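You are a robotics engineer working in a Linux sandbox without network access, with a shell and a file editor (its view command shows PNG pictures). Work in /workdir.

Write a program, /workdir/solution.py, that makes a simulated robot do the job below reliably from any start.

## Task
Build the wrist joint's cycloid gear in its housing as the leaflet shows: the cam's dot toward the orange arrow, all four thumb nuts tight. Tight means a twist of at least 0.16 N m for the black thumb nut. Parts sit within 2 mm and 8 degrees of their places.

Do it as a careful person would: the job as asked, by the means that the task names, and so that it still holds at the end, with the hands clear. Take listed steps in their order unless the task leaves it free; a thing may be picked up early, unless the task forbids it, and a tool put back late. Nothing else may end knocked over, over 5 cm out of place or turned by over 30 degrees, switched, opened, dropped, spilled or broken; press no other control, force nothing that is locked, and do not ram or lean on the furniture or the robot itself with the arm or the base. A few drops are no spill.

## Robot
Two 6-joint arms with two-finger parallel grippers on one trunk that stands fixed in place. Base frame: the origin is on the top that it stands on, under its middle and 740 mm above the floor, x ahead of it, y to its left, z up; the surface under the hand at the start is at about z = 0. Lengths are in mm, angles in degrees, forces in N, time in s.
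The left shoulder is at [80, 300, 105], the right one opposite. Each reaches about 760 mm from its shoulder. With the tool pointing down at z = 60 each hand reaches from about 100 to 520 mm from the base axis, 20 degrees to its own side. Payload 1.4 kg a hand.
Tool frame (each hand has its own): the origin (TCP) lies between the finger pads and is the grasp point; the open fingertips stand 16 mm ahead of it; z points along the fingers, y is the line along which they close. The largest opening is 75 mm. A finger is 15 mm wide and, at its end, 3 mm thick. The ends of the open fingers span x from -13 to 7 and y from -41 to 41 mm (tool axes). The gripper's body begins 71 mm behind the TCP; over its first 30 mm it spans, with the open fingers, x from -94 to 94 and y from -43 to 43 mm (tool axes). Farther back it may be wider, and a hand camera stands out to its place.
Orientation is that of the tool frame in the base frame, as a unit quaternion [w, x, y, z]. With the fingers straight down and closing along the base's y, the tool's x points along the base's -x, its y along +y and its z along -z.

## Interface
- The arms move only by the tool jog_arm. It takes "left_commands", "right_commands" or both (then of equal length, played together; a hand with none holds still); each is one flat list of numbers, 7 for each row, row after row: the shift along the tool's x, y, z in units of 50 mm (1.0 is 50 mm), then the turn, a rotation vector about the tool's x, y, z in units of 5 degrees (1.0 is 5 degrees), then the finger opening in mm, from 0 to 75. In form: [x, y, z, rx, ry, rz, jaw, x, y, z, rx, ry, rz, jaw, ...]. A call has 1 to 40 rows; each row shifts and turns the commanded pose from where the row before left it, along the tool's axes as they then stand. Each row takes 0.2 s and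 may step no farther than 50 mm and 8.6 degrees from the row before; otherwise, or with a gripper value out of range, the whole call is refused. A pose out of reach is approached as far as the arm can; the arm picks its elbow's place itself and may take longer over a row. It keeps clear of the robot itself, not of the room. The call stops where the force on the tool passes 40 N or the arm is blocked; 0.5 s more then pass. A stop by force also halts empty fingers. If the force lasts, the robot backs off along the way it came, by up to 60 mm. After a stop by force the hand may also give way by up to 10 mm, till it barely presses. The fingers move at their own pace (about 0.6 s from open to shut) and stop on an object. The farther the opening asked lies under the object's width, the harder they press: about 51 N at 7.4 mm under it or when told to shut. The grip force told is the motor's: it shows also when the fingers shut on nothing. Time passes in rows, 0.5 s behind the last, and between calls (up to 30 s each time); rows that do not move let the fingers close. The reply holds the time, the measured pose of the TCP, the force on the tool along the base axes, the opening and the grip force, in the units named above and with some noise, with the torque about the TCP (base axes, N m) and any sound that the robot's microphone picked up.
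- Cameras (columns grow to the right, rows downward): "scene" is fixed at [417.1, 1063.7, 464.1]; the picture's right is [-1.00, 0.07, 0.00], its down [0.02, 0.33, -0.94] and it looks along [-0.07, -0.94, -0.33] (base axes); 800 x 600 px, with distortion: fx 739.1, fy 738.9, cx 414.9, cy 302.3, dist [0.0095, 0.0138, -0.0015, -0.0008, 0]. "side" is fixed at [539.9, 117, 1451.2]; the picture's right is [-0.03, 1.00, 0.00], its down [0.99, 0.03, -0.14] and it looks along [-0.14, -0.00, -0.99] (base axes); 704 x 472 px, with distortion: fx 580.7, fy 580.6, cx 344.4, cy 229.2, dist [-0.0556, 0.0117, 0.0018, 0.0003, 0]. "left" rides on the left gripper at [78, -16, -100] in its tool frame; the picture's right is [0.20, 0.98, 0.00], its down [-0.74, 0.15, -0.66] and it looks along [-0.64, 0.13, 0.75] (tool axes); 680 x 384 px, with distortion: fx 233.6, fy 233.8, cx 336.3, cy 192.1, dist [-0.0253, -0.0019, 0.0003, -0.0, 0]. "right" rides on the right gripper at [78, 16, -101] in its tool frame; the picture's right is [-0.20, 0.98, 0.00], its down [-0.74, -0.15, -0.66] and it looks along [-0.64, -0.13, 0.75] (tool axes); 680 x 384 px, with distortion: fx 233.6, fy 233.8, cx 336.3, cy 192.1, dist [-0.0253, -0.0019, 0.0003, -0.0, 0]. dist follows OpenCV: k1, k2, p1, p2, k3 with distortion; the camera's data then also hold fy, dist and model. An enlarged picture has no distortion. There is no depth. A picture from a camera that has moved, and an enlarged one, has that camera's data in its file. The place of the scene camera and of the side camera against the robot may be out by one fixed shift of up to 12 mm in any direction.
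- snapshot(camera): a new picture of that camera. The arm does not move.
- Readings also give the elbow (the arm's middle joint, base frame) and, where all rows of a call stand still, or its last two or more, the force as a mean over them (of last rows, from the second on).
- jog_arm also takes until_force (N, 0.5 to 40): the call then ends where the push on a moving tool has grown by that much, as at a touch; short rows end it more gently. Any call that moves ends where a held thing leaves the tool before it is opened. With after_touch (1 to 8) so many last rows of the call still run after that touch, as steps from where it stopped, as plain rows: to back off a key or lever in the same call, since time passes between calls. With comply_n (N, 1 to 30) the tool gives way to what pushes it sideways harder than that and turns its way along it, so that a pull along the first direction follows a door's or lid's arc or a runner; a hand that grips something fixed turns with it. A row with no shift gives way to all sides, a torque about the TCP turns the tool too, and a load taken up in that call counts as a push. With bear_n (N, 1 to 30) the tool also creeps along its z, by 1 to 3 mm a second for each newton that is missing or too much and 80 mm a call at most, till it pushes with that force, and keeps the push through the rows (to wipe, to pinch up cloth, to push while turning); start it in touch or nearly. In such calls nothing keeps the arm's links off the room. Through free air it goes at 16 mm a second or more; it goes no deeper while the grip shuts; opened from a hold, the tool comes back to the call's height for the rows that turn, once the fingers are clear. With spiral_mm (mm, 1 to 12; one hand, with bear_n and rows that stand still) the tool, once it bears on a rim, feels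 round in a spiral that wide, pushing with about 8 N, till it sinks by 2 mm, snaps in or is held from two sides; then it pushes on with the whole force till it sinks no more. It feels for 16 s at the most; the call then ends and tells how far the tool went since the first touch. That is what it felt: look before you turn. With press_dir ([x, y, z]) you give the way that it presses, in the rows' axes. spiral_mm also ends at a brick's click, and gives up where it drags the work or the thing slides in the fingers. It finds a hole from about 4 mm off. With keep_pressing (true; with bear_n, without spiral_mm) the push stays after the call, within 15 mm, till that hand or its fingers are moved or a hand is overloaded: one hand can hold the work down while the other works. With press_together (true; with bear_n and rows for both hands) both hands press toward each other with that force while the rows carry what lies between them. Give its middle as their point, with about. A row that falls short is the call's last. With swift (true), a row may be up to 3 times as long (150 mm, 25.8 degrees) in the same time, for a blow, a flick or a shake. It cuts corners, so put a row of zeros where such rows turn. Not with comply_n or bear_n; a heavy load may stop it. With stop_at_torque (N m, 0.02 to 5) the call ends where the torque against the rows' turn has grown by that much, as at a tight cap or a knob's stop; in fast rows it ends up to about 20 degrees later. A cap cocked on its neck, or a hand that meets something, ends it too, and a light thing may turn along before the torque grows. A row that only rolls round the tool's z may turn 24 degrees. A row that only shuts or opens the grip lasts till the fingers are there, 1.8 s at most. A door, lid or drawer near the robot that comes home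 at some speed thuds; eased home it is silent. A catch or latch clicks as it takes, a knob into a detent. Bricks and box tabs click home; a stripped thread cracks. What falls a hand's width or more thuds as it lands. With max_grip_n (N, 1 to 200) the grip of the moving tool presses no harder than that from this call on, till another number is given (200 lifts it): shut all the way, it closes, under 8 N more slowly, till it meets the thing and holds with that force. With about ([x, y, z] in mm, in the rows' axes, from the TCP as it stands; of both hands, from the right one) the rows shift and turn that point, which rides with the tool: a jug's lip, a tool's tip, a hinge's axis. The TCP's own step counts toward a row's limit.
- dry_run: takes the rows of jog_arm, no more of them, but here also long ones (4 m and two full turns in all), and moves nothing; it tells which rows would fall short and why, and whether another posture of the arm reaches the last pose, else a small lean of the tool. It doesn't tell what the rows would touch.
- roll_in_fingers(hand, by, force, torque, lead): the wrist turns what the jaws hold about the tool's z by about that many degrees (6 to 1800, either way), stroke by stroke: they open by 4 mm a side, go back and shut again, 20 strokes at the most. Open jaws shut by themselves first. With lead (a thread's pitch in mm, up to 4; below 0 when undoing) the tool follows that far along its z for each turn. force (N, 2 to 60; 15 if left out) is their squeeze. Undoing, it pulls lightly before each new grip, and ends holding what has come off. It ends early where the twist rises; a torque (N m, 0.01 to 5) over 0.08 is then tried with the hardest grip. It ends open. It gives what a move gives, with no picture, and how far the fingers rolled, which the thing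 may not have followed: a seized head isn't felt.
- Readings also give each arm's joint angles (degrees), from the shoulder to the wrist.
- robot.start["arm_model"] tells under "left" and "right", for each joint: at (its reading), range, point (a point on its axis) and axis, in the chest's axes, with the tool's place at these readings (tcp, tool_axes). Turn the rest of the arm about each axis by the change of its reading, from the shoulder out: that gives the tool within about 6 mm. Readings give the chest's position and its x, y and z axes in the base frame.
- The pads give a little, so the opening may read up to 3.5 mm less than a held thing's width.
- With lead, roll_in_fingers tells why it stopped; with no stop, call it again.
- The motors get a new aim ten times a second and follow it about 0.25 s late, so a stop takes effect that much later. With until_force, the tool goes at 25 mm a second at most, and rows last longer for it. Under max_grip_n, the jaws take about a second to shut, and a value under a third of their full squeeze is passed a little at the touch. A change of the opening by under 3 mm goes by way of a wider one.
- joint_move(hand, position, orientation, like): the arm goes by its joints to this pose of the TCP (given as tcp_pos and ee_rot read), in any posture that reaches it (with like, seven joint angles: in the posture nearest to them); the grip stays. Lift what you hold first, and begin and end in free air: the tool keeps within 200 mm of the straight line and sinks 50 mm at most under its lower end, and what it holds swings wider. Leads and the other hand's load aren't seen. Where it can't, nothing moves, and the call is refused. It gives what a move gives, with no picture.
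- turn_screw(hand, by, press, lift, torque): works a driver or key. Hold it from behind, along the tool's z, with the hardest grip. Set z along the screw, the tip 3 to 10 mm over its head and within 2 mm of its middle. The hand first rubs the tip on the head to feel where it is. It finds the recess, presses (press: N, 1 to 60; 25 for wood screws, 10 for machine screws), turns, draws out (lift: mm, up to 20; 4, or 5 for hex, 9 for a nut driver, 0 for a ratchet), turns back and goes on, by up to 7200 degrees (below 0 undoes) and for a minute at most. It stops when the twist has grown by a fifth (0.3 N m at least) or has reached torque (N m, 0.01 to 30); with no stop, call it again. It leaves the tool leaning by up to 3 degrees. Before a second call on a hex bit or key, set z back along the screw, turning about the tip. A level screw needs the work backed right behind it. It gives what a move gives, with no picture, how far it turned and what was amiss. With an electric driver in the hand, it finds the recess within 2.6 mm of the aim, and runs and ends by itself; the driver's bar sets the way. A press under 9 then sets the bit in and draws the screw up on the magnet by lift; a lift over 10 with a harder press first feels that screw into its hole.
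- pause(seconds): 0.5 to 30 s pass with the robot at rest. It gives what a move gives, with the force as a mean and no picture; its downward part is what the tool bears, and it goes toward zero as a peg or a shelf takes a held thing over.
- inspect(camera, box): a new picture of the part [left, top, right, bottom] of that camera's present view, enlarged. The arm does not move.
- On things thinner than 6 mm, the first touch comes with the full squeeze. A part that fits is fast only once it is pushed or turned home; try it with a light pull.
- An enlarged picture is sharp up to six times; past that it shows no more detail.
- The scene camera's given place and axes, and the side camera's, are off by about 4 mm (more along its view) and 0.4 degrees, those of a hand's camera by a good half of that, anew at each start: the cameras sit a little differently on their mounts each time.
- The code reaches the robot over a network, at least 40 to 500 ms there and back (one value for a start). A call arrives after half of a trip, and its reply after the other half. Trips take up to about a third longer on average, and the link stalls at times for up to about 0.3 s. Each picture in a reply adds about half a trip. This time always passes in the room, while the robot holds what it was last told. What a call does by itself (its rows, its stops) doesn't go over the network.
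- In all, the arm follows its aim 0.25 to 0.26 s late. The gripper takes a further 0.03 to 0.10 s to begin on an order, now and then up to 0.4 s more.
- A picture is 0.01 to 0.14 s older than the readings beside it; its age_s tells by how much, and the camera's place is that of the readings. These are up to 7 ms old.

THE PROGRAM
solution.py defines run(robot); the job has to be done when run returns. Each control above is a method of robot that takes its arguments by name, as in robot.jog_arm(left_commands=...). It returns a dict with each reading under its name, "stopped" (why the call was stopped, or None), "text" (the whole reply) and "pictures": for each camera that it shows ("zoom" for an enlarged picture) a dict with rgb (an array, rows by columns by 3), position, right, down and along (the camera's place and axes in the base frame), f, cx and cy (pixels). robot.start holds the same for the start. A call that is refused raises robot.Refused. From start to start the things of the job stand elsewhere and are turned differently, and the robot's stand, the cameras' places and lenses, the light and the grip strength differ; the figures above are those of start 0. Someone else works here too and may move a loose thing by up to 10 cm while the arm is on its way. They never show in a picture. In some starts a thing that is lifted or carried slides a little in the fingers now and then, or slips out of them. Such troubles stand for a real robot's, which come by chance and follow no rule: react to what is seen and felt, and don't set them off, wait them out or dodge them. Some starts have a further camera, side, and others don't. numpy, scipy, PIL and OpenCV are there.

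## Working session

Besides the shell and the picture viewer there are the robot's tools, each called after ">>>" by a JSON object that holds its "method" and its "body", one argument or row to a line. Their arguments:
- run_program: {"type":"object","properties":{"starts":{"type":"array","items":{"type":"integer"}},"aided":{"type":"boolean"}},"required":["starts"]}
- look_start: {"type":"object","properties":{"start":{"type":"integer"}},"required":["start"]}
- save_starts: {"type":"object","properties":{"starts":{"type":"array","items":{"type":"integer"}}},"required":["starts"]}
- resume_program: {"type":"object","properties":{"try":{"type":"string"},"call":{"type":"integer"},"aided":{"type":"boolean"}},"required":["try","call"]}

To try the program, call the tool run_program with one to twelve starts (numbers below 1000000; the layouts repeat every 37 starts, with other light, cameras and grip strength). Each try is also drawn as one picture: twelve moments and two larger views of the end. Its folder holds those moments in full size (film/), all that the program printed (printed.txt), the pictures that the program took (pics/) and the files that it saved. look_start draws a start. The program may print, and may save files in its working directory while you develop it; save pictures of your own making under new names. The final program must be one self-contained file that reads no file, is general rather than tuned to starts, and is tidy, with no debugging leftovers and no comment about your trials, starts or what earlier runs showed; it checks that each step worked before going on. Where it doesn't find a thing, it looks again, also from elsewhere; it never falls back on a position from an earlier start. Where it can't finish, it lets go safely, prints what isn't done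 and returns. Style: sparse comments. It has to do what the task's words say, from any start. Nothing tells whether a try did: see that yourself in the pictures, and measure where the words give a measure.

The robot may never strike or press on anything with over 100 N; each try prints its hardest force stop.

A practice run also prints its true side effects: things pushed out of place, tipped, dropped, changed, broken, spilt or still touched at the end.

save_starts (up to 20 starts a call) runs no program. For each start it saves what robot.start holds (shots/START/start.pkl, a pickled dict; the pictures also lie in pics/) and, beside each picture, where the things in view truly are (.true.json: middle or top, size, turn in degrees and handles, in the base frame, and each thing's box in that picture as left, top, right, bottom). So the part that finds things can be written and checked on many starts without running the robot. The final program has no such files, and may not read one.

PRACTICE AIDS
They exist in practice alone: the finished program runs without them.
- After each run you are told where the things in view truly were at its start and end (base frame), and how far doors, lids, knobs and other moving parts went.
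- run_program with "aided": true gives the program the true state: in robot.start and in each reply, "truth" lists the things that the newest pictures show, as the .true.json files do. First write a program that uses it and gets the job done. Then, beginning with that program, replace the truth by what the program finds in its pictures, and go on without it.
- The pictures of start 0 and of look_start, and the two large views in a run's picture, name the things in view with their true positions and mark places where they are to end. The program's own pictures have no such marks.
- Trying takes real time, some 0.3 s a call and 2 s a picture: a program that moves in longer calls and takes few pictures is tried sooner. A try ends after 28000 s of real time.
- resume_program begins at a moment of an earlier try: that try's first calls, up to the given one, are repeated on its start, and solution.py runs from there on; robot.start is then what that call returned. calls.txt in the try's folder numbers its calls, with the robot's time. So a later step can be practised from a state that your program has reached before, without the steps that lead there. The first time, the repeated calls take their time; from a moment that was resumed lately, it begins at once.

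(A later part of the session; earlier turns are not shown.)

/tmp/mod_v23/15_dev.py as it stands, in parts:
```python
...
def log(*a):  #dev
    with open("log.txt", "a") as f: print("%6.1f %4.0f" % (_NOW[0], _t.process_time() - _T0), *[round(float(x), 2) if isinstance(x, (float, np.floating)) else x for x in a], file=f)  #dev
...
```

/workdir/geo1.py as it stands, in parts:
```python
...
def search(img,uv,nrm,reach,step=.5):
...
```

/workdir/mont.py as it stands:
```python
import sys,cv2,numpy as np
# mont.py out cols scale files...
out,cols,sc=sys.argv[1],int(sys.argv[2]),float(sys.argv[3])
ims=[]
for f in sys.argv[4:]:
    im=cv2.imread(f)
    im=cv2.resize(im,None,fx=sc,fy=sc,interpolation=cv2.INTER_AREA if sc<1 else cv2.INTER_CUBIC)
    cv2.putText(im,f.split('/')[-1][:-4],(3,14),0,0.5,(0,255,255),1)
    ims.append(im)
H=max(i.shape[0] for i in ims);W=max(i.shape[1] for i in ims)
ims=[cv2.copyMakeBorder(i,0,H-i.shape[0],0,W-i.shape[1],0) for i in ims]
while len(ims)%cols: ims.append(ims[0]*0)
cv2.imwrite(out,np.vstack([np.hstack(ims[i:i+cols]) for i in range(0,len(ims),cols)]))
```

>>> {"method": "run_program", "body": {
  "starts": [49,55,28,60,58,71,69,86]
}}

```text
start 49: the program ran to its end; ended at 408 s after 200 calls; force stops 0; side effects: none; picture: runs/024_start49/film.png
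truly, at the start (base frame, mm): eccentric cam middle [179.0, -95.0, 9.0], turned -31.0 degrees; bronze roller middle [276.0, 101.0, 8.0], turned -139.0 degrees; bronze roller middle [215.0, 66.0, 8.0], turned 42.0 degrees; bronze roller middle [186.0, 4.0, 8.0], turned -67.0 degrees; bronze roller middle [213.0, 167.0, 8.0], turned -17.0 degrees; bronze roller middle [49.0, 160.0, 8.0], turned -105.0 degrees; bronze roller middle [357.0, 255.0, 8.0], turned 63.0 degrees; bronze roller middle [198.0, 290.0, 8.0], turned 28.0 degrees; bronze roller middle [380.0, 80.0, 8.0], turned 70.0 degrees; cycloid disc middle [273.0, 10.0, 12.0], turned -11.0 degrees; output flange middle [643.0, -318.0, 20.0], turned -123.0 degrees; ball bearing middle [488.0, -60.0, 5.0], turned 164.0 degrees; gear cover middle [531.0, -175.0, 11.0], turned -54.0 degrees; black thumb nut middle [255.0, -74.0, 8.0], turned -120.0 degrees; black thumb nut middle [362.0, -205.0, 8.0], turned 145.0 degrees; black thumb nut middle [371.0, -335.0, 8.0], turned -37.0 degrees
truly, at the end (base frame, mm): eccentric cam middle [179.0, -95.0, 9.0], turned -31.0 degrees; bronze roller middle [276.0, 101.0, 8.0], turned -139.0 degrees; bronze roller middle [215.0, 66.0, 8.0], turned 42.0 degrees; bronze roller middle [186.0, 4.0, 8.0], turned -67.0 degrees; bronze roller middle [213.0, 167.0, 8.0], turned -17.0 degrees; bronze roller middle [49.0, 160.0, 8.0], turned -105.0 degrees; bronze roller middle [357.0, 255.0, 8.0], turned 63.0 degrees; bronze roller middle [198.0, 290.0, 8.0], turned 28.0 degrees; bronze roller middle [380.0, 80.0, 8.0], turned 70.0 degrees; cycloid disc middle [273.0, 10.0, 12.0], turned -11.0 degrees; output flange middle [643.0, -318.0, 20.0], turned -123.0 degrees; ball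 bearing middle [488.0, -60.0, 5.0], turned 164.0 degrees; gear cover middle [531.0, -175.0, 11.0], turned -54.0 degrees; black thumb nut middle [255.0, -74.0, 8.0], turned -120.0 degrees; black thumb nut middle [362.0, -205.0, 8.0], turned 145.0 degrees; black thumb nut middle [371.0, -335.0, 8.0], turned -37.0 degrees
Mishap: the right arm cannot reach there.
Mishap: the thumb nut is out of reach.
Mishap: the thumb nut is out of reach.
Mishap: the thumb nut is out of reach.
t717/0/inf none t717/0/inf none t715/0/inf t722/0/inf none t718/0/inf t723/0/inf none t718/0/inf t723/0/inf none t719/0/inf none t717/0/inf none t717/0/inf none t718/0/inf t723/0/inf none t717/0/inf none t718/0/inf none t718/0/inf none

start 55: the program ran to its end; ended at 334 s after 221 calls; force stops 0; side effects: none; picture: runs/024_start55/film.png
truly, at the start (base frame, mm): eccentric cam middle [288.0, -176.0, 9.0], turned -165.0 degrees; bronze roller middle [506.0, -46.0, 8.0], turned -115.0 degrees; bronze roller middle [171.0, 59.0, 8.0], turned 145.0 degrees; bronze roller middle [325.0, -191.0, 8.0], turned -130.0 degrees; bronze roller middle [297.0, 283.0, 8.0], turned 161.0 degrees; bronze roller middle [79.0, 136.0, 8.0], turned -154.0 degrees; bronze roller middle [140.0, 90.0, 8.0], turned 40.0 degrees; bronze roller middle [318.0, 12.0, 8.0], turned -67.0 degrees; bronze roller middle [293.0, 100.0, 8.0], turned 88.0 degrees; cycloid disc middle [240.0, -96.0, 12.0], turned 15.0 degrees; output flange middle [678.0, -270.0, 20.0], turned 168.0 degrees; ball bearing middle [337.0, -301.0, 5.0], turned -158.0 degrees; gear cover middle [507.0, -193.0, 11.0], turned 53.0 degrees; black thumb nut middle [773.0, -135.0, 8.0], turned 138.0 degrees; black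 thumb nut middle [485.0, -371.0, 8.0], turned -73.0 degrees; black thumb nut middle [642.0, -420.0, 8.0], turned 68.0 degrees
truly, at the end (base frame, mm): eccentric cam middle [288.0, -176.0, 9.0], turned -165.0 degrees; bronze roller middle [506.0, -46.0, 8.0], turned -115.0 degrees; bronze roller middle [171.0, 59.0, 8.0], turned 145.0 degrees; bronze roller middle [325.0, -191.0, 8.0], turned -130.0 degrees; bronze roller middle [297.0, 283.0, 8.0], turned 161.0 degrees; bronze roller middle [79.0, 136.0, 8.0], turned -154.0 degrees; bronze roller middle [140.0, 90.0, 8.0], turned 40.0 degrees; bronze roller middle [318.0, 12.0, 8.0], turned -67.0 degrees; bronze roller middle [293.0, 100.0, 8.0], turned 88.0 degrees; cycloid disc middle [240.0, -96.0, 12.0], turned 15.0 degrees; output flange middle [678.0, -270.0, 20.0], turned 168.0 degrees; ball bearing middle [337.0, -301.0, 5.0], turned -158.0 degrees; gear cover middle [507.0, -193.0, 11.0], turned 53.0 degrees; black thumb nut middle [438.0, -315.0, 8.0], turned 113.0 degrees; black thumb nut middle [485.0, -371.0, 8.0], turned -73.0 degrees; black thumb nut middle [642.0, -420.0, 8.0], turned 68.0 degrees
t734/0/inf t715/0/inf t704/0/inf t687/0/inf t669/0/6

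start 28: the program ran to its end; ended at 309 s after 153 calls; force stops 0; side effects: none; picture: runs/024_start28/film.png
truly, at the start (base frame, mm): eccentric cam middle [160.0, 185.0, 9.0], turned -28.0 degrees; bronze roller middle [204.0, 58.0, 8.0], turned -157.0 degrees; bronze roller middle [294.0, 102.0, 8.0], turned 149.0 degrees; bronze roller middle [87.0, -10.0, 8.0], turned 4.0 degrees; bronze roller middle [340.0, 273.0, 8.0], turned -106.0 degrees; bronze roller middle [303.0, 54.0, 8.0], turned 47.0 degrees; bronze roller middle [292.0, 146.0, 8.0], turned -41.0 degrees; bronze roller middle [403.0, 58.0, 8.0], turned 79.0 degrees; bronze roller middle [256.0, 71.0, 8.0], turned -81.0 degrees; cycloid disc middle [232.0, -88.0, 12.0], turned -156.0 degrees; output flange middle [408.0, -255.0, 20.0], turned -63.0 degrees; ball bearing middle [769.0, -174.0, 5.0], turned 75.0 degrees; gear cover middle [534.0, -154.0, 11.0], turned 134.0 degrees; black thumb nut middle [491.0, -447.0, 8.0], turned 54.0 degrees; black thumb nut middle [492.0, -23.0, 8.0], turned -97.0 degrees; black thumb nut middle [485.0, -282.0, 8.0], turned -177.0 degrees
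truly, at the end (base frame, mm): eccentric cam middle [160.0, 185.0, 9.0], turned -28.0 degrees; bronze roller middle [204.0, 58.0, 8.0], turned -157.0 degrees; bronze roller middle [294.0, 102.0, 8.0], turned 149.0 degrees; bronze roller middle [87.0, -10.0, 8.0], turned 4.0 degrees; bronze roller middle [340.0, 273.0, 8.0], turned -106.0 degrees; bronze roller middle [303.0, 54.0, 8.0], turned 47.0 degrees; bronze roller middle [292.0, 146.0, 8.0], turned -41.0 degrees; bronze roller middle [403.0, 58.0, 8.0], turned 79.0 degrees; bronze roller middle [256.0, 71.0, 8.0], turned -81.0 degrees; cycloid disc middle [232.0, -88.0, 12.0], turned -156.0 degrees; output flange middle [408.0, -255.0, 20.0], turned -63.0 degrees; ball bearing middle [673.0, -215.0, 5.0], turned 78.0 degrees; gear cover middle [534.0, -154.0, 11.0], turned 134.0 degrees; black thumb nut middle [491.0, -447.0, 8.0], turned 54.0 degrees; black thumb nut middle [492.0, -23.0, 8.0], turned -97.0 degrees; black thumb nut middle [485.0, -282.0, 8.0], turned -177.0 degrees
b721/0/inf b707/0/inf b684/0/inf

start 60: the program ran to its end; ended at 301 s after 190 calls; force stops 0; side effects: gear nut on the floor; picture: runs/024_start60/film.png
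truly, at the start (base frame, mm): eccentric cam middle [209.0, 88.0, 9.0], turned 134.0 degrees; bronze roller middle [378.0, 34.0, 8.0], turned 121.0 degrees; bronze roller middle [290.0, 84.0, 8.0], turned 97.0 degrees; bronze roller middle [253.0, -82.0, 8.0], turned -16.0 degrees; bronze roller middle [227.0, 234.0, 8.0], turned 56.0 degrees; bronze roller middle [220.0, -154.0, 8.0], turned -10.0 degrees; bronze roller middle [169.0, -89.0, 8.0], turned 84.0 degrees; bronze roller middle [373.0, 225.0, 8.0], turned -35.0 degrees; bronze roller middle [253.0, -17.0, 8.0], turned 112.0 degrees; cycloid disc middle [363.0, 300.0, 12.0], turned 149.0 degrees; output flange middle [440.0, -279.0, 20.0], turned -66.0 degrees; ball bearing middle [729.0, -313.0, 5.0], turned -87.0 degrees; gear cover middle [537.0, -180.0, 11.0], turned -36.0 degrees; black thumb nut middle [748.0, -158.0, 8.0], turned -161.0 degrees; black thumb nut middle [531.0, -422.0, 8.0], turned -58.0 degrees; black thumb nut middle [625.0, -255.0, 8.0], turned -17.0 degrees
truly, at the end (base frame, mm): eccentric cam middle [209.0, 88.0, 9.0], turned 134.0 degrees; bronze roller middle [378.0, 34.0, 8.0], turned 121.0 degrees; bronze roller middle [290.0, 84.0, 8.0], turned 97.0 degrees; bronze roller middle [253.0, -82.0, 8.0], turned -16.0 degrees; bronze roller middle [227.0, 234.0, 8.0], turned 56.0 degrees; bronze roller middle [220.0, -154.0, 8.0], turned -10.0 degrees; bronze roller middle [169.0, -89.0, 8.0], turned 84.0 degrees; bronze roller middle [373.0, 225.0, 8.0], turned -35.0 degrees; bronze roller middle [253.0, -17.0, 8.0], turned 112.0 degrees; cycloid disc middle [363.0, 300.0, 12.0], turned 149.0 degrees; output flange middle [440.0, -279.0, 20.0], turned -66.0 degrees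; ball bearing middle [434.0, -376.0, 5.0], turned -106.0 degrees; gear cover middle [537.0, -180.0, 11.0], turned -36.0 degrees; black thumb nut middle [1296.0, -482.0, -728.0], turned -40.0 degrees; black thumb nut middle [531.0, -422.0, 8.0], turned -58.0 degrees; black thumb nut middle [625.0, -255.0, 8.0], turned -17.0 degrees
t707/0/inf t693/46/inf t691/0/inf b671/0/3 t671/0/9 t668/0/10 t668/0/11

start 58: the program ran to its end; ended at 303 s after 201 calls; force stops 0; side effects: none; picture: runs/024_start58/film.png
truly, at the start (base frame, mm): eccentric cam middle [261.0, 206.0, 9.0], turned -118.0 degrees; bronze roller middle [347.0, 5.0, 8.0], turned 57.0 degrees; bronze roller middle [273.0, 74.0, 8.0], turned 91.0 degrees; bronze roller middle [321.0, -37.0, 8.0], turned -69.0 degrees; bronze roller middle [265.0, -174.0, 8.0], turned 123.0 degrees; bronze roller middle [93.0, -29.0, 8.0], turned 72.0 degrees; bronze roller middle [498.0, -128.0, 8.0], turned 153.0 degrees; bronze roller middle [159.0, -3.0, 8.0], turned -102.0 degrees; bronze roller middle [309.0, 107.0, 8.0], turned -124.0 degrees; cycloid disc middle [238.0, -91.0, 12.0], turned 120.0 degrees; output flange middle [518.0, -547.0, 20.0], turned -132.0 degrees; ball bearing middle [458.0, -226.0, 5.0], turned -135.0 degrees; gear cover middle [541.0, -286.0, 11.0], turned -43.0 degrees; black thumb nut middle [289.0, -260.0, 8.0], turned 151.0 degrees; black thumb nut middle [770.0, -265.0, 8.0], turned 80.0 degrees; black thumb nut middle [577.0, -448.0, 8.0], turned 158.0 degrees
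truly, at the end (base frame, mm): eccentric cam middle [261.0, 206.0, 9.0], turned -118.0 degrees; bronze roller middle [347.0, 5.0, 8.0], turned 57.0 degrees; bronze roller middle [273.0, 74.0, 8.0], turned 91.0 degrees; bronze roller middle [321.0, -37.0, 8.0], turned -69.0 degrees; bronze roller middle [265.0, -174.0, 8.0], turned 123.0 degrees; bronze roller middle [93.0, -29.0, 8.0], turned 72.0 degrees; bronze roller middle [498.0, -128.0, 8.0], turned 153.0 degrees; bronze roller middle [159.0, -3.0, 8.0], turned -102.0 degrees; bronze roller middle [309.0, 107.0, 8.0], turned -124.0 degrees; cycloid disc middle [238.0, -91.0, 12.0], turned 120.0 degrees; output flange middle [518.0, -547.0, 20.0], turned -132.0 degrees; ball bearing middle [458.0, -226.0, 5.0], turned -135.0 degrees; gear cover middle [541.0, -286.0, 11.0], turned -43.0 degrees; black thumb nut middle [289.0, -260.0, 8.0], turned 151.0 degrees; black thumb nut middle [434.0, -354.0, 8.0], turned 95.0 degrees; black thumb nut middle [577.0, -448.0, 8.0], turned 158.0 degrees
t718/0/inf t704/0/inf t694/0/inf t678/0/inf t657/0/6 c98/90/inf none

start 71: the program ran to its end; ended at 272 s after 144 calls; force stops 0; side effects: none; picture: runs/024_start71/film.png
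truly, at the start (base frame, mm): eccentric cam middle [419.0, 305.0, 9.0], turned 168.0 degrees; bronze roller middle [439.0, 134.0, 8.0], turned -86.0 degrees; bronze roller middle [458.0, 168.0, 8.0], turned -78.0 degrees; bronze roller middle [292.0, 267.0, 8.0], turned 134.0 degrees; bronze roller middle [301.0, 146.0, 8.0], turned 29.0 degrees; bronze roller middle [247.0, 210.0, 8.0], turned 76.0 degrees; bronze roller middle [591.0, 270.0, 8.0], turned 138.0 degrees; bronze roller middle [413.0, 178.0, 8.0], turned -89.0 degrees; bronze roller middle [478.0, 39.0, 8.0], turned -67.0 degrees; cycloid disc middle [728.0, 70.0, 12.0], turned 48.0 degrees; output flange middle [251.0, 84.0, 20.0], turned 46.0 degrees; ball bearing middle [8.0, -111.0, 5.0], turned 78.0 degrees; gear cover middle [299.0, -86.0, 11.0], turned -133.0 degrees; black thumb nut middle [171.0, -170.0, 8.0], turned 11.0 degrees; black thumb nut middle [136.0, 93.0, 8.0], turned 175.0 degrees; black thumb nut middle [154.0, -32.0, 8.0], turned -46.0 degrees
truly, at the end (base frame, mm): eccentric cam middle [419.0, 305.0, 9.0], turned 168.0 degrees; bronze roller middle [439.0, 134.0, 8.0], turned -86.0 degrees; bronze roller middle [458.0, 168.0, 8.0], turned -78.0 degrees; bronze roller middle [292.0, 267.0, 8.0], turned 134.0 degrees; bronze roller middle [301.0, 146.0, 8.0], turned 29.0 degrees; bronze roller middle [247.0, 210.0, 8.0], turned 76.0 degrees; bronze roller middle [591.0, 270.0, 8.0], turned 138.0 degrees; bronze roller middle [413.0, 178.0, 8.0], turned -89.0 degrees; bronze roller middle [478.0, 39.0, 8.0], turned -67.0 degrees; cycloid disc middle [495.0, 252.0, 12.0], turned 78.0 degrees; output flange middle [251.0, 84.0, 20.0], turned 46.0 degrees; ball bearing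 middle [8.0, -111.0, 5.0], turned 78.0 degrees; gear cover middle [299.0, -86.0, 11.0], turned -133.0 degrees; black thumb nut middle [171.0, -170.0, 8.0], turned 11.0 degrees; black thumb nut middle [136.0, 93.0, 8.0], turned 175.0 degrees; black thumb nut middle [154.0, -32.0, 8.0], turned -46.0 degrees
d710/0/inf d688/0/8

start 69: the program ran to its end; ended at 408 s after 265 calls; force stops 0; side effects: none; picture: runs/024_start69/film.png
truly, at the start (base frame, mm): eccentric cam middle [159.0, 98.0, 9.0], turned -150.0 degrees; bronze roller middle [96.0, 64.0, 8.0], turned -39.0 degrees; bronze roller middle [228.0, 207.0, 8.0], turned -172.0 degrees; bronze roller middle [282.0, 160.0, 8.0], turned -20.0 degrees; bronze roller middle [279.0, 17.0, 8.0], turned 117.0 degrees; bronze roller middle [310.0, 138.0, 8.0], turned 142.0 degrees; bronze roller middle [317.0, 102.0, 8.0], turned 137.0 degrees; bronze roller middle [278.0, -73.0, 8.0], turned -104.0 degrees; bronze roller middle [48.0, 146.0, 8.0], turned 11.0 degrees; cycloid disc middle [189.0, -97.0, 12.0], turned 89.0 degrees; output flange middle [285.0, -162.0, 20.0], turned -21.0 degrees; ball bearing middle [403.0, 38.0, 5.0], turned -118.0 degrees; gear cover middle [531.0, -170.0, 11.0], turned 103.0 degrees; black thumb nut middle [708.0, -351.0, 8.0], turned -66.0 degrees; black thumb nut middle [472.0, -18.0, 8.0], turned -10.0 degrees; black thumb nut middle [607.0, -303.0, 8.0], turned 172.0 degrees
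truly, at the end (base frame, mm): eccentric cam middle [159.0, 98.0, 9.0], turned -150.0 degrees; bronze roller middle [96.0, 64.0, 8.0], turned -39.0 degrees; bronze roller middle [228.0, 207.0, 8.0], turned -172.0 degrees; bronze roller middle [282.0, 160.0, 8.0], turned -20.0 degrees; bronze roller middle [279.0, 17.0, 8.0], turned 117.0 degrees; bronze roller middle [310.0, 138.0, 8.0], turned 142.0 degrees; bronze roller middle [317.0, 102.0, 8.0], turned 137.0 degrees; bronze roller middle [278.0, -73.0, 8.0], turned -104.0 degrees; bronze roller middle [48.0, 146.0, 8.0], turned 11.0 degrees; cycloid disc middle [189.0, -97.0, 12.0], turned 89.0 degrees; output flange middle [285.0, -162.0, 20.0], turned -21.0 degrees; ball bearing middle [403.0, 38.0, 5.0], turned -118.0 degrees; gear cover middle [531.0, -170.0, 11.0], turned 103.0 degrees; black thumb nut middle [431.0, -346.0, 8.0], turned -67.0 degrees; black thumb nut middle [472.0, -18.0, 8.0], turned -10.0 degrees; black thumb nut middle [607.0, -303.0, 8.0], turned 172.0 degrees
t748/0/inf t733/0/inf t713/0/inf t694/0/inf t679/46/inf t676/0/10 t675/0/10 t647/0/1

start 86: the program ran to its end; ended at 516 s after 301 calls; force stops 0; side effects: none; picture: runs/024_start86/film.png
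truly, at the start (base frame, mm): eccentric cam middle [179.0, -95.0, 9.0], turned -31.0 degrees; bronze roller middle [276.0, 101.0, 8.0], turned -139.0 degrees; bronze roller middle [215.0, 66.0, 8.0], turned 42.0 degrees; bronze roller middle [186.0, 4.0, 8.0], turned -67.0 degrees; bronze roller middle [213.0, 167.0, 8.0], turned -17.0 degrees; bronze roller middle [49.0, 160.0, 8.0], turned -105.0 degrees; bronze roller middle [357.0, 255.0, 8.0], turned 63.0 degrees; bronze roller middle [198.0, 290.0, 8.0], turned 28.0 degrees; bronze roller middle [380.0, 80.0, 8.0], turned 70.0 degrees; cycloid disc middle [273.0, 10.0, 12.0], turned -11.0 degrees; output flange middle [643.0, -318.0, 20.0], turned -123.0 degrees; ball bearing middle [488.0, -60.0, 5.0], turned 164.0 degrees; gear cover middle [531.0, -175.0, 11.0], turned -54.0 degrees; black thumb nut middle [255.0, -74.0, 8.0], turned -120.0 degrees; black thumb nut middle [362.0, -205.0, 8.0], turned 145.0 degrees; black thumb nut middle [371.0, -335.0, 8.0], turned -37.0 degrees
truly, at the end (base frame, mm): eccentric cam middle [179.0, -95.0, 9.0], turned -31.0 degrees; bronze roller middle [276.0, 101.0, 8.0], turned -139.0 degrees; bronze roller middle [215.0, 66.0, 8.0], turned 42.0 degrees; bronze roller middle [186.0, 4.0, 8.0], turned -67.0 degrees; bronze roller middle [213.0, 167.0, 8.0], turned -17.0 degrees; bronze roller middle [49.0, 160.0, 8.0], turned -105.0 degrees; bronze roller middle [357.0, 255.0, 8.0], turned 63.0 degrees; bronze roller middle [198.0, 290.0, 8.0], turned 28.0 degrees; bronze roller middle [380.0, 80.0, 8.0], turned 70.0 degrees; cycloid disc middle [273.0, 10.0, 12.0], turned -11.0 degrees; output flange middle [624.0, -319.0, 20.0], turned -128.0 degrees; ball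 bearing middle [488.0, -60.0, 5.0], turned 164.0 degrees; gear cover middle [531.0, -175.0, 11.0], turned -54.0 degrees; black thumb nut middle [255.0, -74.0, 8.0], turned -120.0 degrees; black thumb nut middle [362.0, -205.0, 8.0], turned 145.0 degrees; black thumb nut middle [371.0, -335.0, 8.0], turned -37.0 degrees
Mishap: the thumb nut is out of reach.
t718/0/inf none t716/0/inf t721/0/inf none t709/46/inf t702/90/inf t682/46/inf t681/0/inf t681/180/inf t651/180/inf t629/180/8 t395/90/9 t395/46/1
```

```bash
cd /workdir; awk '/STATE survey/{f=1} f' runs/024_start60/log.txt | grep -v "blob\|ident\|survey" | cut -c1-180 | tail -62
```

```text
 198.4  101     settle [-1.02 -0.19 -1.89] -> [-0.35  0.6   0.51]
 198.4  101   hook 122.0 [-0.01 -0.47  1.38] [  5.69  61.2   56.65   3.   -10.25  83.51]
 199.7  101     steer [ 0.25  1.8  -7.75] -> [0.64 0.88 1.02] lag [-0.04  0.35  0.49 -0.79 -0.26  0.09] [-0.2  0.4 -0.3]
 199.7  101   hook 122.0 [0.42 0.75 0.09] [  5.71  62.01  56.64   2.14 -10.53  83.31]
 200.8  101     settle [ 0.16  1.57 -5.1 ] -> [ 0.54 -0.96 -0.8 ]
 201.7  101     settle [ 0.54 -0.96 -0.8 ] -> [-0.64 -0.92 -0.25]
 202.5  101     settle [-0.64 -0.92 -0.25] -> [-0.29  0.18  0.14]
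 204.1  101   press [ 0.98 -0.26 -1.31] [-3.2 -0.5 -0.8] 96
 205.7  102   pulled [-3.39 -3.35  0.11] [1.5 1.  1.1] (array([ 0.42,  0.87, -1.67]), np.float64(0.0))
 207.4  102   pulled [-11.24  -6.1    0.63] [1.9 0.  0.2] (array([ 2.62,  1.26, -1.92]), np.float64(0.0))
 209.1  102   pulled [-18.55  -9.78   1.15] [2.3 0.9 0.8] (array([ 4.22,  2.39, -1.91]), np.float64(0.0))
 210.8  102   pulled [-25.48 -12.43   1.56] [ 0.3 -0.5  0.5] (array([ 5.61,  2.93, -2.  ]), np.float64(0.0))
 212.7  102     steer [ 0.  0. 42.] -> [ -5.63  -0.26 -16.66] lag [-0.16 -0.55  0.19 -0.03  0.12 -0.18] [-3.7  0.1  0.3]
 212.7  103 HARD bearing 670.86 2.76 10.0
 216.6  104 sight bearing right  q [-1.   51.34 56.66 19.78 -0.02  0.08] moved [ 0.    0.    0.   -1.08  0.27 -0.94] lag [-0.03  0.72 -0.8   0.25  0.45  0.03]
 220.3  104     steer [ 11.37  -1.42 -27.26] -> [-1.11  1.75  1.55] lag [-0.07  0.23  0.04 -0.48  0.33 -0.02] [-1.6 -0.1  0.1]
 221.1  104     settle [ 1.13 -1.8  -1.53] -> [-0.15  0.99 -1.8 ]
 222.0  104     settle [-0.15  0.99 -1.8 ] -> [-1.34  1.1  -0.69]
 222.8  104     settle [-1.34  1.1  -0.69] -> [ 0.95 -0.43  3.3 ]
 222.8  105   again [-0.28  0.94  0.08]
 224.4  105     steer [ 6.55  1.84 -8.96] -> [1.03 0.51 3.39] lag [-0.02  0.41 -0.07 -0.08 -0.28  0.02] [-2.7  0.6  0. ]
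 225.2  105     settle [-1.05 -0.49 -3.42] -> [-0.33  0.97  0.58]
 226.0  105     settle [-0.33  0.97  0.58] -> [-0.06 -0.5   0.49]
 226.0  105   again [ 0.08  2.27 -0.28]
 227.8  105     steer [ 0.44  1.85 -0.6 ] -> [ 0.31 -0.26 -1.69] lag [ 0.05  0.12  0.02 -0.05 -0.2   0.22] [-4.8 -0.9  0.2]
 228.6  105     settle [ 0.98  0.26 -1.  ] -> [-0.18  0.04 -2.62]
 229.4  105     settle [-0.18  0.04 -2.62] -> [ 0.47 -0.99 -0.18]
 230.2  105     settle [ 0.47 -0.99 -0.18] -> [-0.33 -0.64  0.51]
 230.2  105   at [0.16 0.62 0.58] lag [-0.03 -0.04  0.75 -0.72 -0.07  0.  ]
 231.8  105   width 34.8 [-0.7   0.61  0.57]
 233.2  105     steer [-9.34 -0.61 17.96] -> [-0.71  0.14 -6.35] lag [-0.01 -0.72  0.34 -0.34  0.06  0.17] [0.4 0.1 0.4]
 234.6  105     steer [-8.58 -0.14 26.28] -> [-0.37  1.44 -0.98] lag [-0.2  -0.97  0.81 -0.92 -0.18  0.18] [ 3.  -0.8  0. ]
 234.6  106   hold bearing 0.96 174 [0.49 0.04 0.59] [ 0.2  -1.17 -0.  ] 109
 240.7  109   hold bearing 0.91 175 [0.74 0.24 0.62] [ 0.01 -1.1  -0.07] 110
 242.7  109     steer [ 16.67  -4.63 -26.57] -> [-2.06  1.24  0.76] lag [-0.08  0.47  0.1  -1.03  0.13 -0.07] [0.8 1.  0.7]
 244.5  109     steer [  6.73  -2.95 -13.68] -> [0.52 0.22 0.44] lag [-0.13  0.51  0.04 -0.79  0.1  -0.16] [-0.6 -0.3 -0.1]
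 244.5  109   put bearing [ 435.59 -380.84    0.07] 0.25 off [ 0.52  0.22 -1.56]
 247.6  109     steer [-17.39   6.14  40.3 ] -> [-0.32  0.36 -1.  ] lag [ 0.03 -0.09 -0.07  0.02  0.17  0.01] [ 0.5 -0.7 -0.4]
 247.6  109 HARD thumb nut 670.72 8.65 10.0
 251.1  109 sight thumb nut right  q [ 9.98 54.71 47.46 28.16 -5.93 -5.71] moved [ 0.    0.    0.   -3.69  3.75 -1.18] lag [-0.   -0.05  0.45 -0.29 -0.26 -0.29]
 251.1  110 HARD thumb nut 667.81 10.21 10.0
 253.2  110 sight thumb nut right  q [  8.33  56.15  45.1   30.68 -14.76 -13.98] moved [ 0.    0.   -0.    0.57 -2.72 -1.75] lag [-0.06  0.34  0.14 -0.23  0.06 -0.23]
 255.2  110     steer [ 10.07   1.67 -29.58] -> [-2.44 -0.01  0.52] lag [ 0.02  0.79 -1.32  0.37  0.13 -0.24] [-1.6  0.   0.8]
 256.2  110     settle [ 2.46 -0.   -0.51] -> [-1.37 -0.91 -4.03]
 257.1  110     settle [-1.37 -0.91 -4.03] -> [-0.35 -0.13  1.15]
 257.1  112   again [-2.96 -0.11  1.19]
 260.1  112     steer [  2.16   2.5  -10.04] -> [ 1.65 -0.75 -0.11] lag [-0.09  0.12  0.4  -0.39 -0.35  0.12] [-4.6 -0.5  0.5]
 261.1  112     settle [-1.65  0.77  0.12] -> [0.15 0.62 5.58]
 261.9  112     settle [0.15 0.62 5.58] -> [ 1.24 -0.27  5.89]
 262.8  112     settle [ 1.24 -0.27  5.89] -> [-0.23 -0.91 -0.33]
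 262.8  113   again [ 0.09 -0.1   1.23]
 265.2  113     steer [ 0.35 -0.37 -0.34] -> [ 0.83  0.06 -0.05] lag [ 0.01 -0.97  1.18 -0.91  0.13 -0.05] [3.6 0.2 0.3]
 266.0  113     settle [ 0.22  0.56 -2.7 ] -> [ 0.13  0.26 -2.6 ]
 266.8  113     settle [ 0.13  0.26 -2.6 ] -> [0.42 0.36 1.01]
 267.8  113     settle [0.42 0.36 1.01] -> [0.05 0.17 0.01]
 267.8  113   at [ 0.11 -0.1  -0.08] lag [-0.02 -0.12 -0.46  0.25 -0.16 -0.14]
 268.9  113   width 14.8 [ 0.04 -0.1  -0.15]
 269.9  113   ! heard: thud
 271.5  113   ! heard: thud
 271.5  113     steer [-14.82  -8.39  38.2 ] -> [-0.23  2.44 -2.16] lag [-0.34  0.2  -0.91  0.88 -0.52 -0.33] [ 5.2 -0.4  0.1]
 271.5  114 HARD thumb nut 667.85 11.38 10.0
 273.2  114 LOST thumb nut [ 715.55 -172.6     0.  ]
```

```bash
cd /workdir; grep -B4 -A1 "blob black.* cam" runs/024_start58/log.txt | cut -c1-150 | tail -24; awk '/STATE survey/{f=1} f' runs/024_start49/log.txt | grep  "PULL\|hook\|press\|pulled\|sight\|TROUBLE" | cut -c1-170 | head -24
```

```text
 105.9   47   ident thumb nut 0 0.98 65 [ 291.36 -263.69   -0.41] 0.0 28
 105.9   47 blob black [ 290.82 -264.14    9.  ] thumb nut
 105.9   47   ident cam 0 0.98 121 [263.72 206.79  -0.41] -117.24 29
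 105.9   48   ident thumb nut 0 0.7 89 [263.13 209.73  -0.32] -0.0 30
 105.9   48 blob black [263.12 201.35   9.  ] cam
 105.9   48   ident cam 0 0.57 122 [ 455.81 -443.82   -1.95] -50.08 31
--
 124.2   54   ident cam 90 0.82 68 [ 55.78 193.68  10.56] 1.41 43
 124.2   55   ident thumb nut 90 0.68 81 [ 52.52 208.84  11.43] -89.3 44
 124.2   55   ident cam 180 0.53 60 [ 40.97 203.79  17.41] 0.0 45
 124.2   55   ident thumb nut 180 0.36 81 [ 33.5  205.53  15.15] 0.0 46
 124.2   55 blob black [ 39.2  199.69   9.  ] cam
 124.2   56   ident cam 0 0.31 111 [  84.29 -203.52   -0.04] 141.1 47
 284.6  166 PULL 67.0 [-23.3 -18.9   0. ]
 292.5  167 sight thumb nut right  q [  8.51  70.31  40.15  10.3  -16.91 -97.37] moved [ 0.    0.   -0.    7.04 -1.36  3.06] lag [-0.17  0.27  1.23 -0.88 -0.35 -0.02]
 298.4  168   hook 113.0 [5.65 0.68 0.5 ] [  8.06  75.77  36.51   9.7  -17.85 -97.46]
 298.4  168 TROUBLE the right arm cannot reach there
 304.3  170 PULL 70.0 [-17.59 -24.3    0.  ]
 310.4  170 sight thumb nut right  q [  7.34  71.97  40.68   6.67 -22.23 -98.59] moved [ 0.    0.   -0.    5.57 -3.16  3.2 ] lag [-0.11  0.25  0.19 -0.88 -0.17  0.07]
 313.0  171   hook 110.0 [ 3.18  0.23 -0.61] [  6.93  76.51  36.39   6.1  -22.43 -98.63]
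 318.8  171   hook 110.0 [5.64 2.16 0.08] [  6.85  79.58  32.68   7.13 -22.76 -98.84]
 318.8  171 TROUBLE the thumb nut is out of reach
 326.4  174 PULL 70.0 [-17.58 -24.31   0.  ]
 334.4  175 sight thumb nut right  q [  7.31  72.1   39.52   7.41 -22.23 -98.51] moved [ 0.    0.    0.    5.95 -3.19  2.93] lag [-0.06 -0.01  1.61 -1.75 -0.17 -0.01]
 337.8  175   hook 110.0 [ 2.5  -0.13 -0.66] [  6.94  76.62  36.91   5.48 -22.52 -98.58]
 341.3  175   hook 110.0 [ 2.41  0.27 -0.06] [  6.83  79.65  33.6    5.78 -22.95 -98.79]
 341.3  175 TROUBLE the thumb nut is out of reach
 364.6  187 PULL 70.0 [-17.59 -24.3    0.  ]
 371.9  188 sight thumb nut right  q [  7.31  71.57  40.85   6.81 -22.14 -98.67] moved [ 0.    0.   -0.    5.55 -2.99  2.9 ] lag [-0.08  0.43  0.45 -1.24 -0.26  0.15]
 374.3  188   hook 110.0 [ 2.45  0.26 -0.48] [  6.93  76.6   37.16   5.13 -22.59 -98.52]
 378.8  189   hook 110.0 [4.63 0.49 0.22] [  6.86  79.68  33.14   6.46 -22.87 -98.73]
 378.8  189 TROUBLE the thumb nut is out of reach
```

```bash
cd /workdir; python3 mont.py v/a.png 2 0.8 runs/024_start58/ov_043* $(ls runs/024_start60/ov_1[1-3]*nut_0* | tail -4 | head -3) >/dev/null; cat > /tmp/c.py <<'E'
import sys,re,glob,collections; import numpy as np
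D=collections.defaultdict(list)
for f in sorted(glob.glob('/workdir/runs/023*/log.txt')):
    k=None
    for l in open(f):
        m=re.search(r' sight (.*?) (left|right)',l)
        if m: k=m[1]
        m=re.search(r' width ([\d.]+)',l)
        if m: D[k].append(float(m[1]))
for k,v in D.items(): print(k,len(v),np.percentile(v,[0,10,50,90,100]))
E
python3 /tmp/c.py
```

```text
cam 12 [19.2  19.32 19.6  19.7  19.7 ]
roller 88 [12.2 12.5 12.8 13.  13.2]
disc 11 [39.5 39.7 39.8 40.  40. ]
flange 11 [17.5 17.5 17.6 17.9 18.2]
bearing 11 [27.4 34.2 34.6 34.7 34.9]
cover 11 [47.  47.2 47.2 47.5 47.5]
thumb nut 61 [14.8 20.8 21.5 21.8 22. ]
```

```bash
cd /workdir && wc -l mod/*.py && cat build.sh && cat /tmp/ed.py && ls /tmp/mod_v* -d
```

```text
   100 mod/10_geometry.py
    21 mod/15_dev.py
   258 mod/20_vision.py
   181 mod/30_things.py
   119 mod/40_body.py
   239 mod/45_arm.py
    84 mod/50_sight.py
   140 mod/60_room.py
   436 mod/70_eyes.py
   186 mod/75_plan.py
   231 mod/80_hands.py
   228 mod/85_fitting.py
   138 mod/90_job.py
  2361 total
#!/bin/bash
# build.sh [final | extra.py]
cd /workdir
if [ "$1" = final ]; then cat mod/*.py | grep -v '#dev$' > solution.py; else cat mod/*.py $1 > solution.py; fi
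python3 -m py_compile solution.py && wc -l solution.py
def sub(f,a,b,n=1):
    f='/workdir/mod/'+[x for x in __import__('os').listdir('/workdir/mod') if x.startswith(str(f))][0]
    s=open(f).read(); assert s.count(a)>=1,(f,a); assert n==0 or s.count(a)==1,('many',a); open(f,'w').write(s.replace(a,b))
/tmp/mod_v17
/tmp/mod_v23
```

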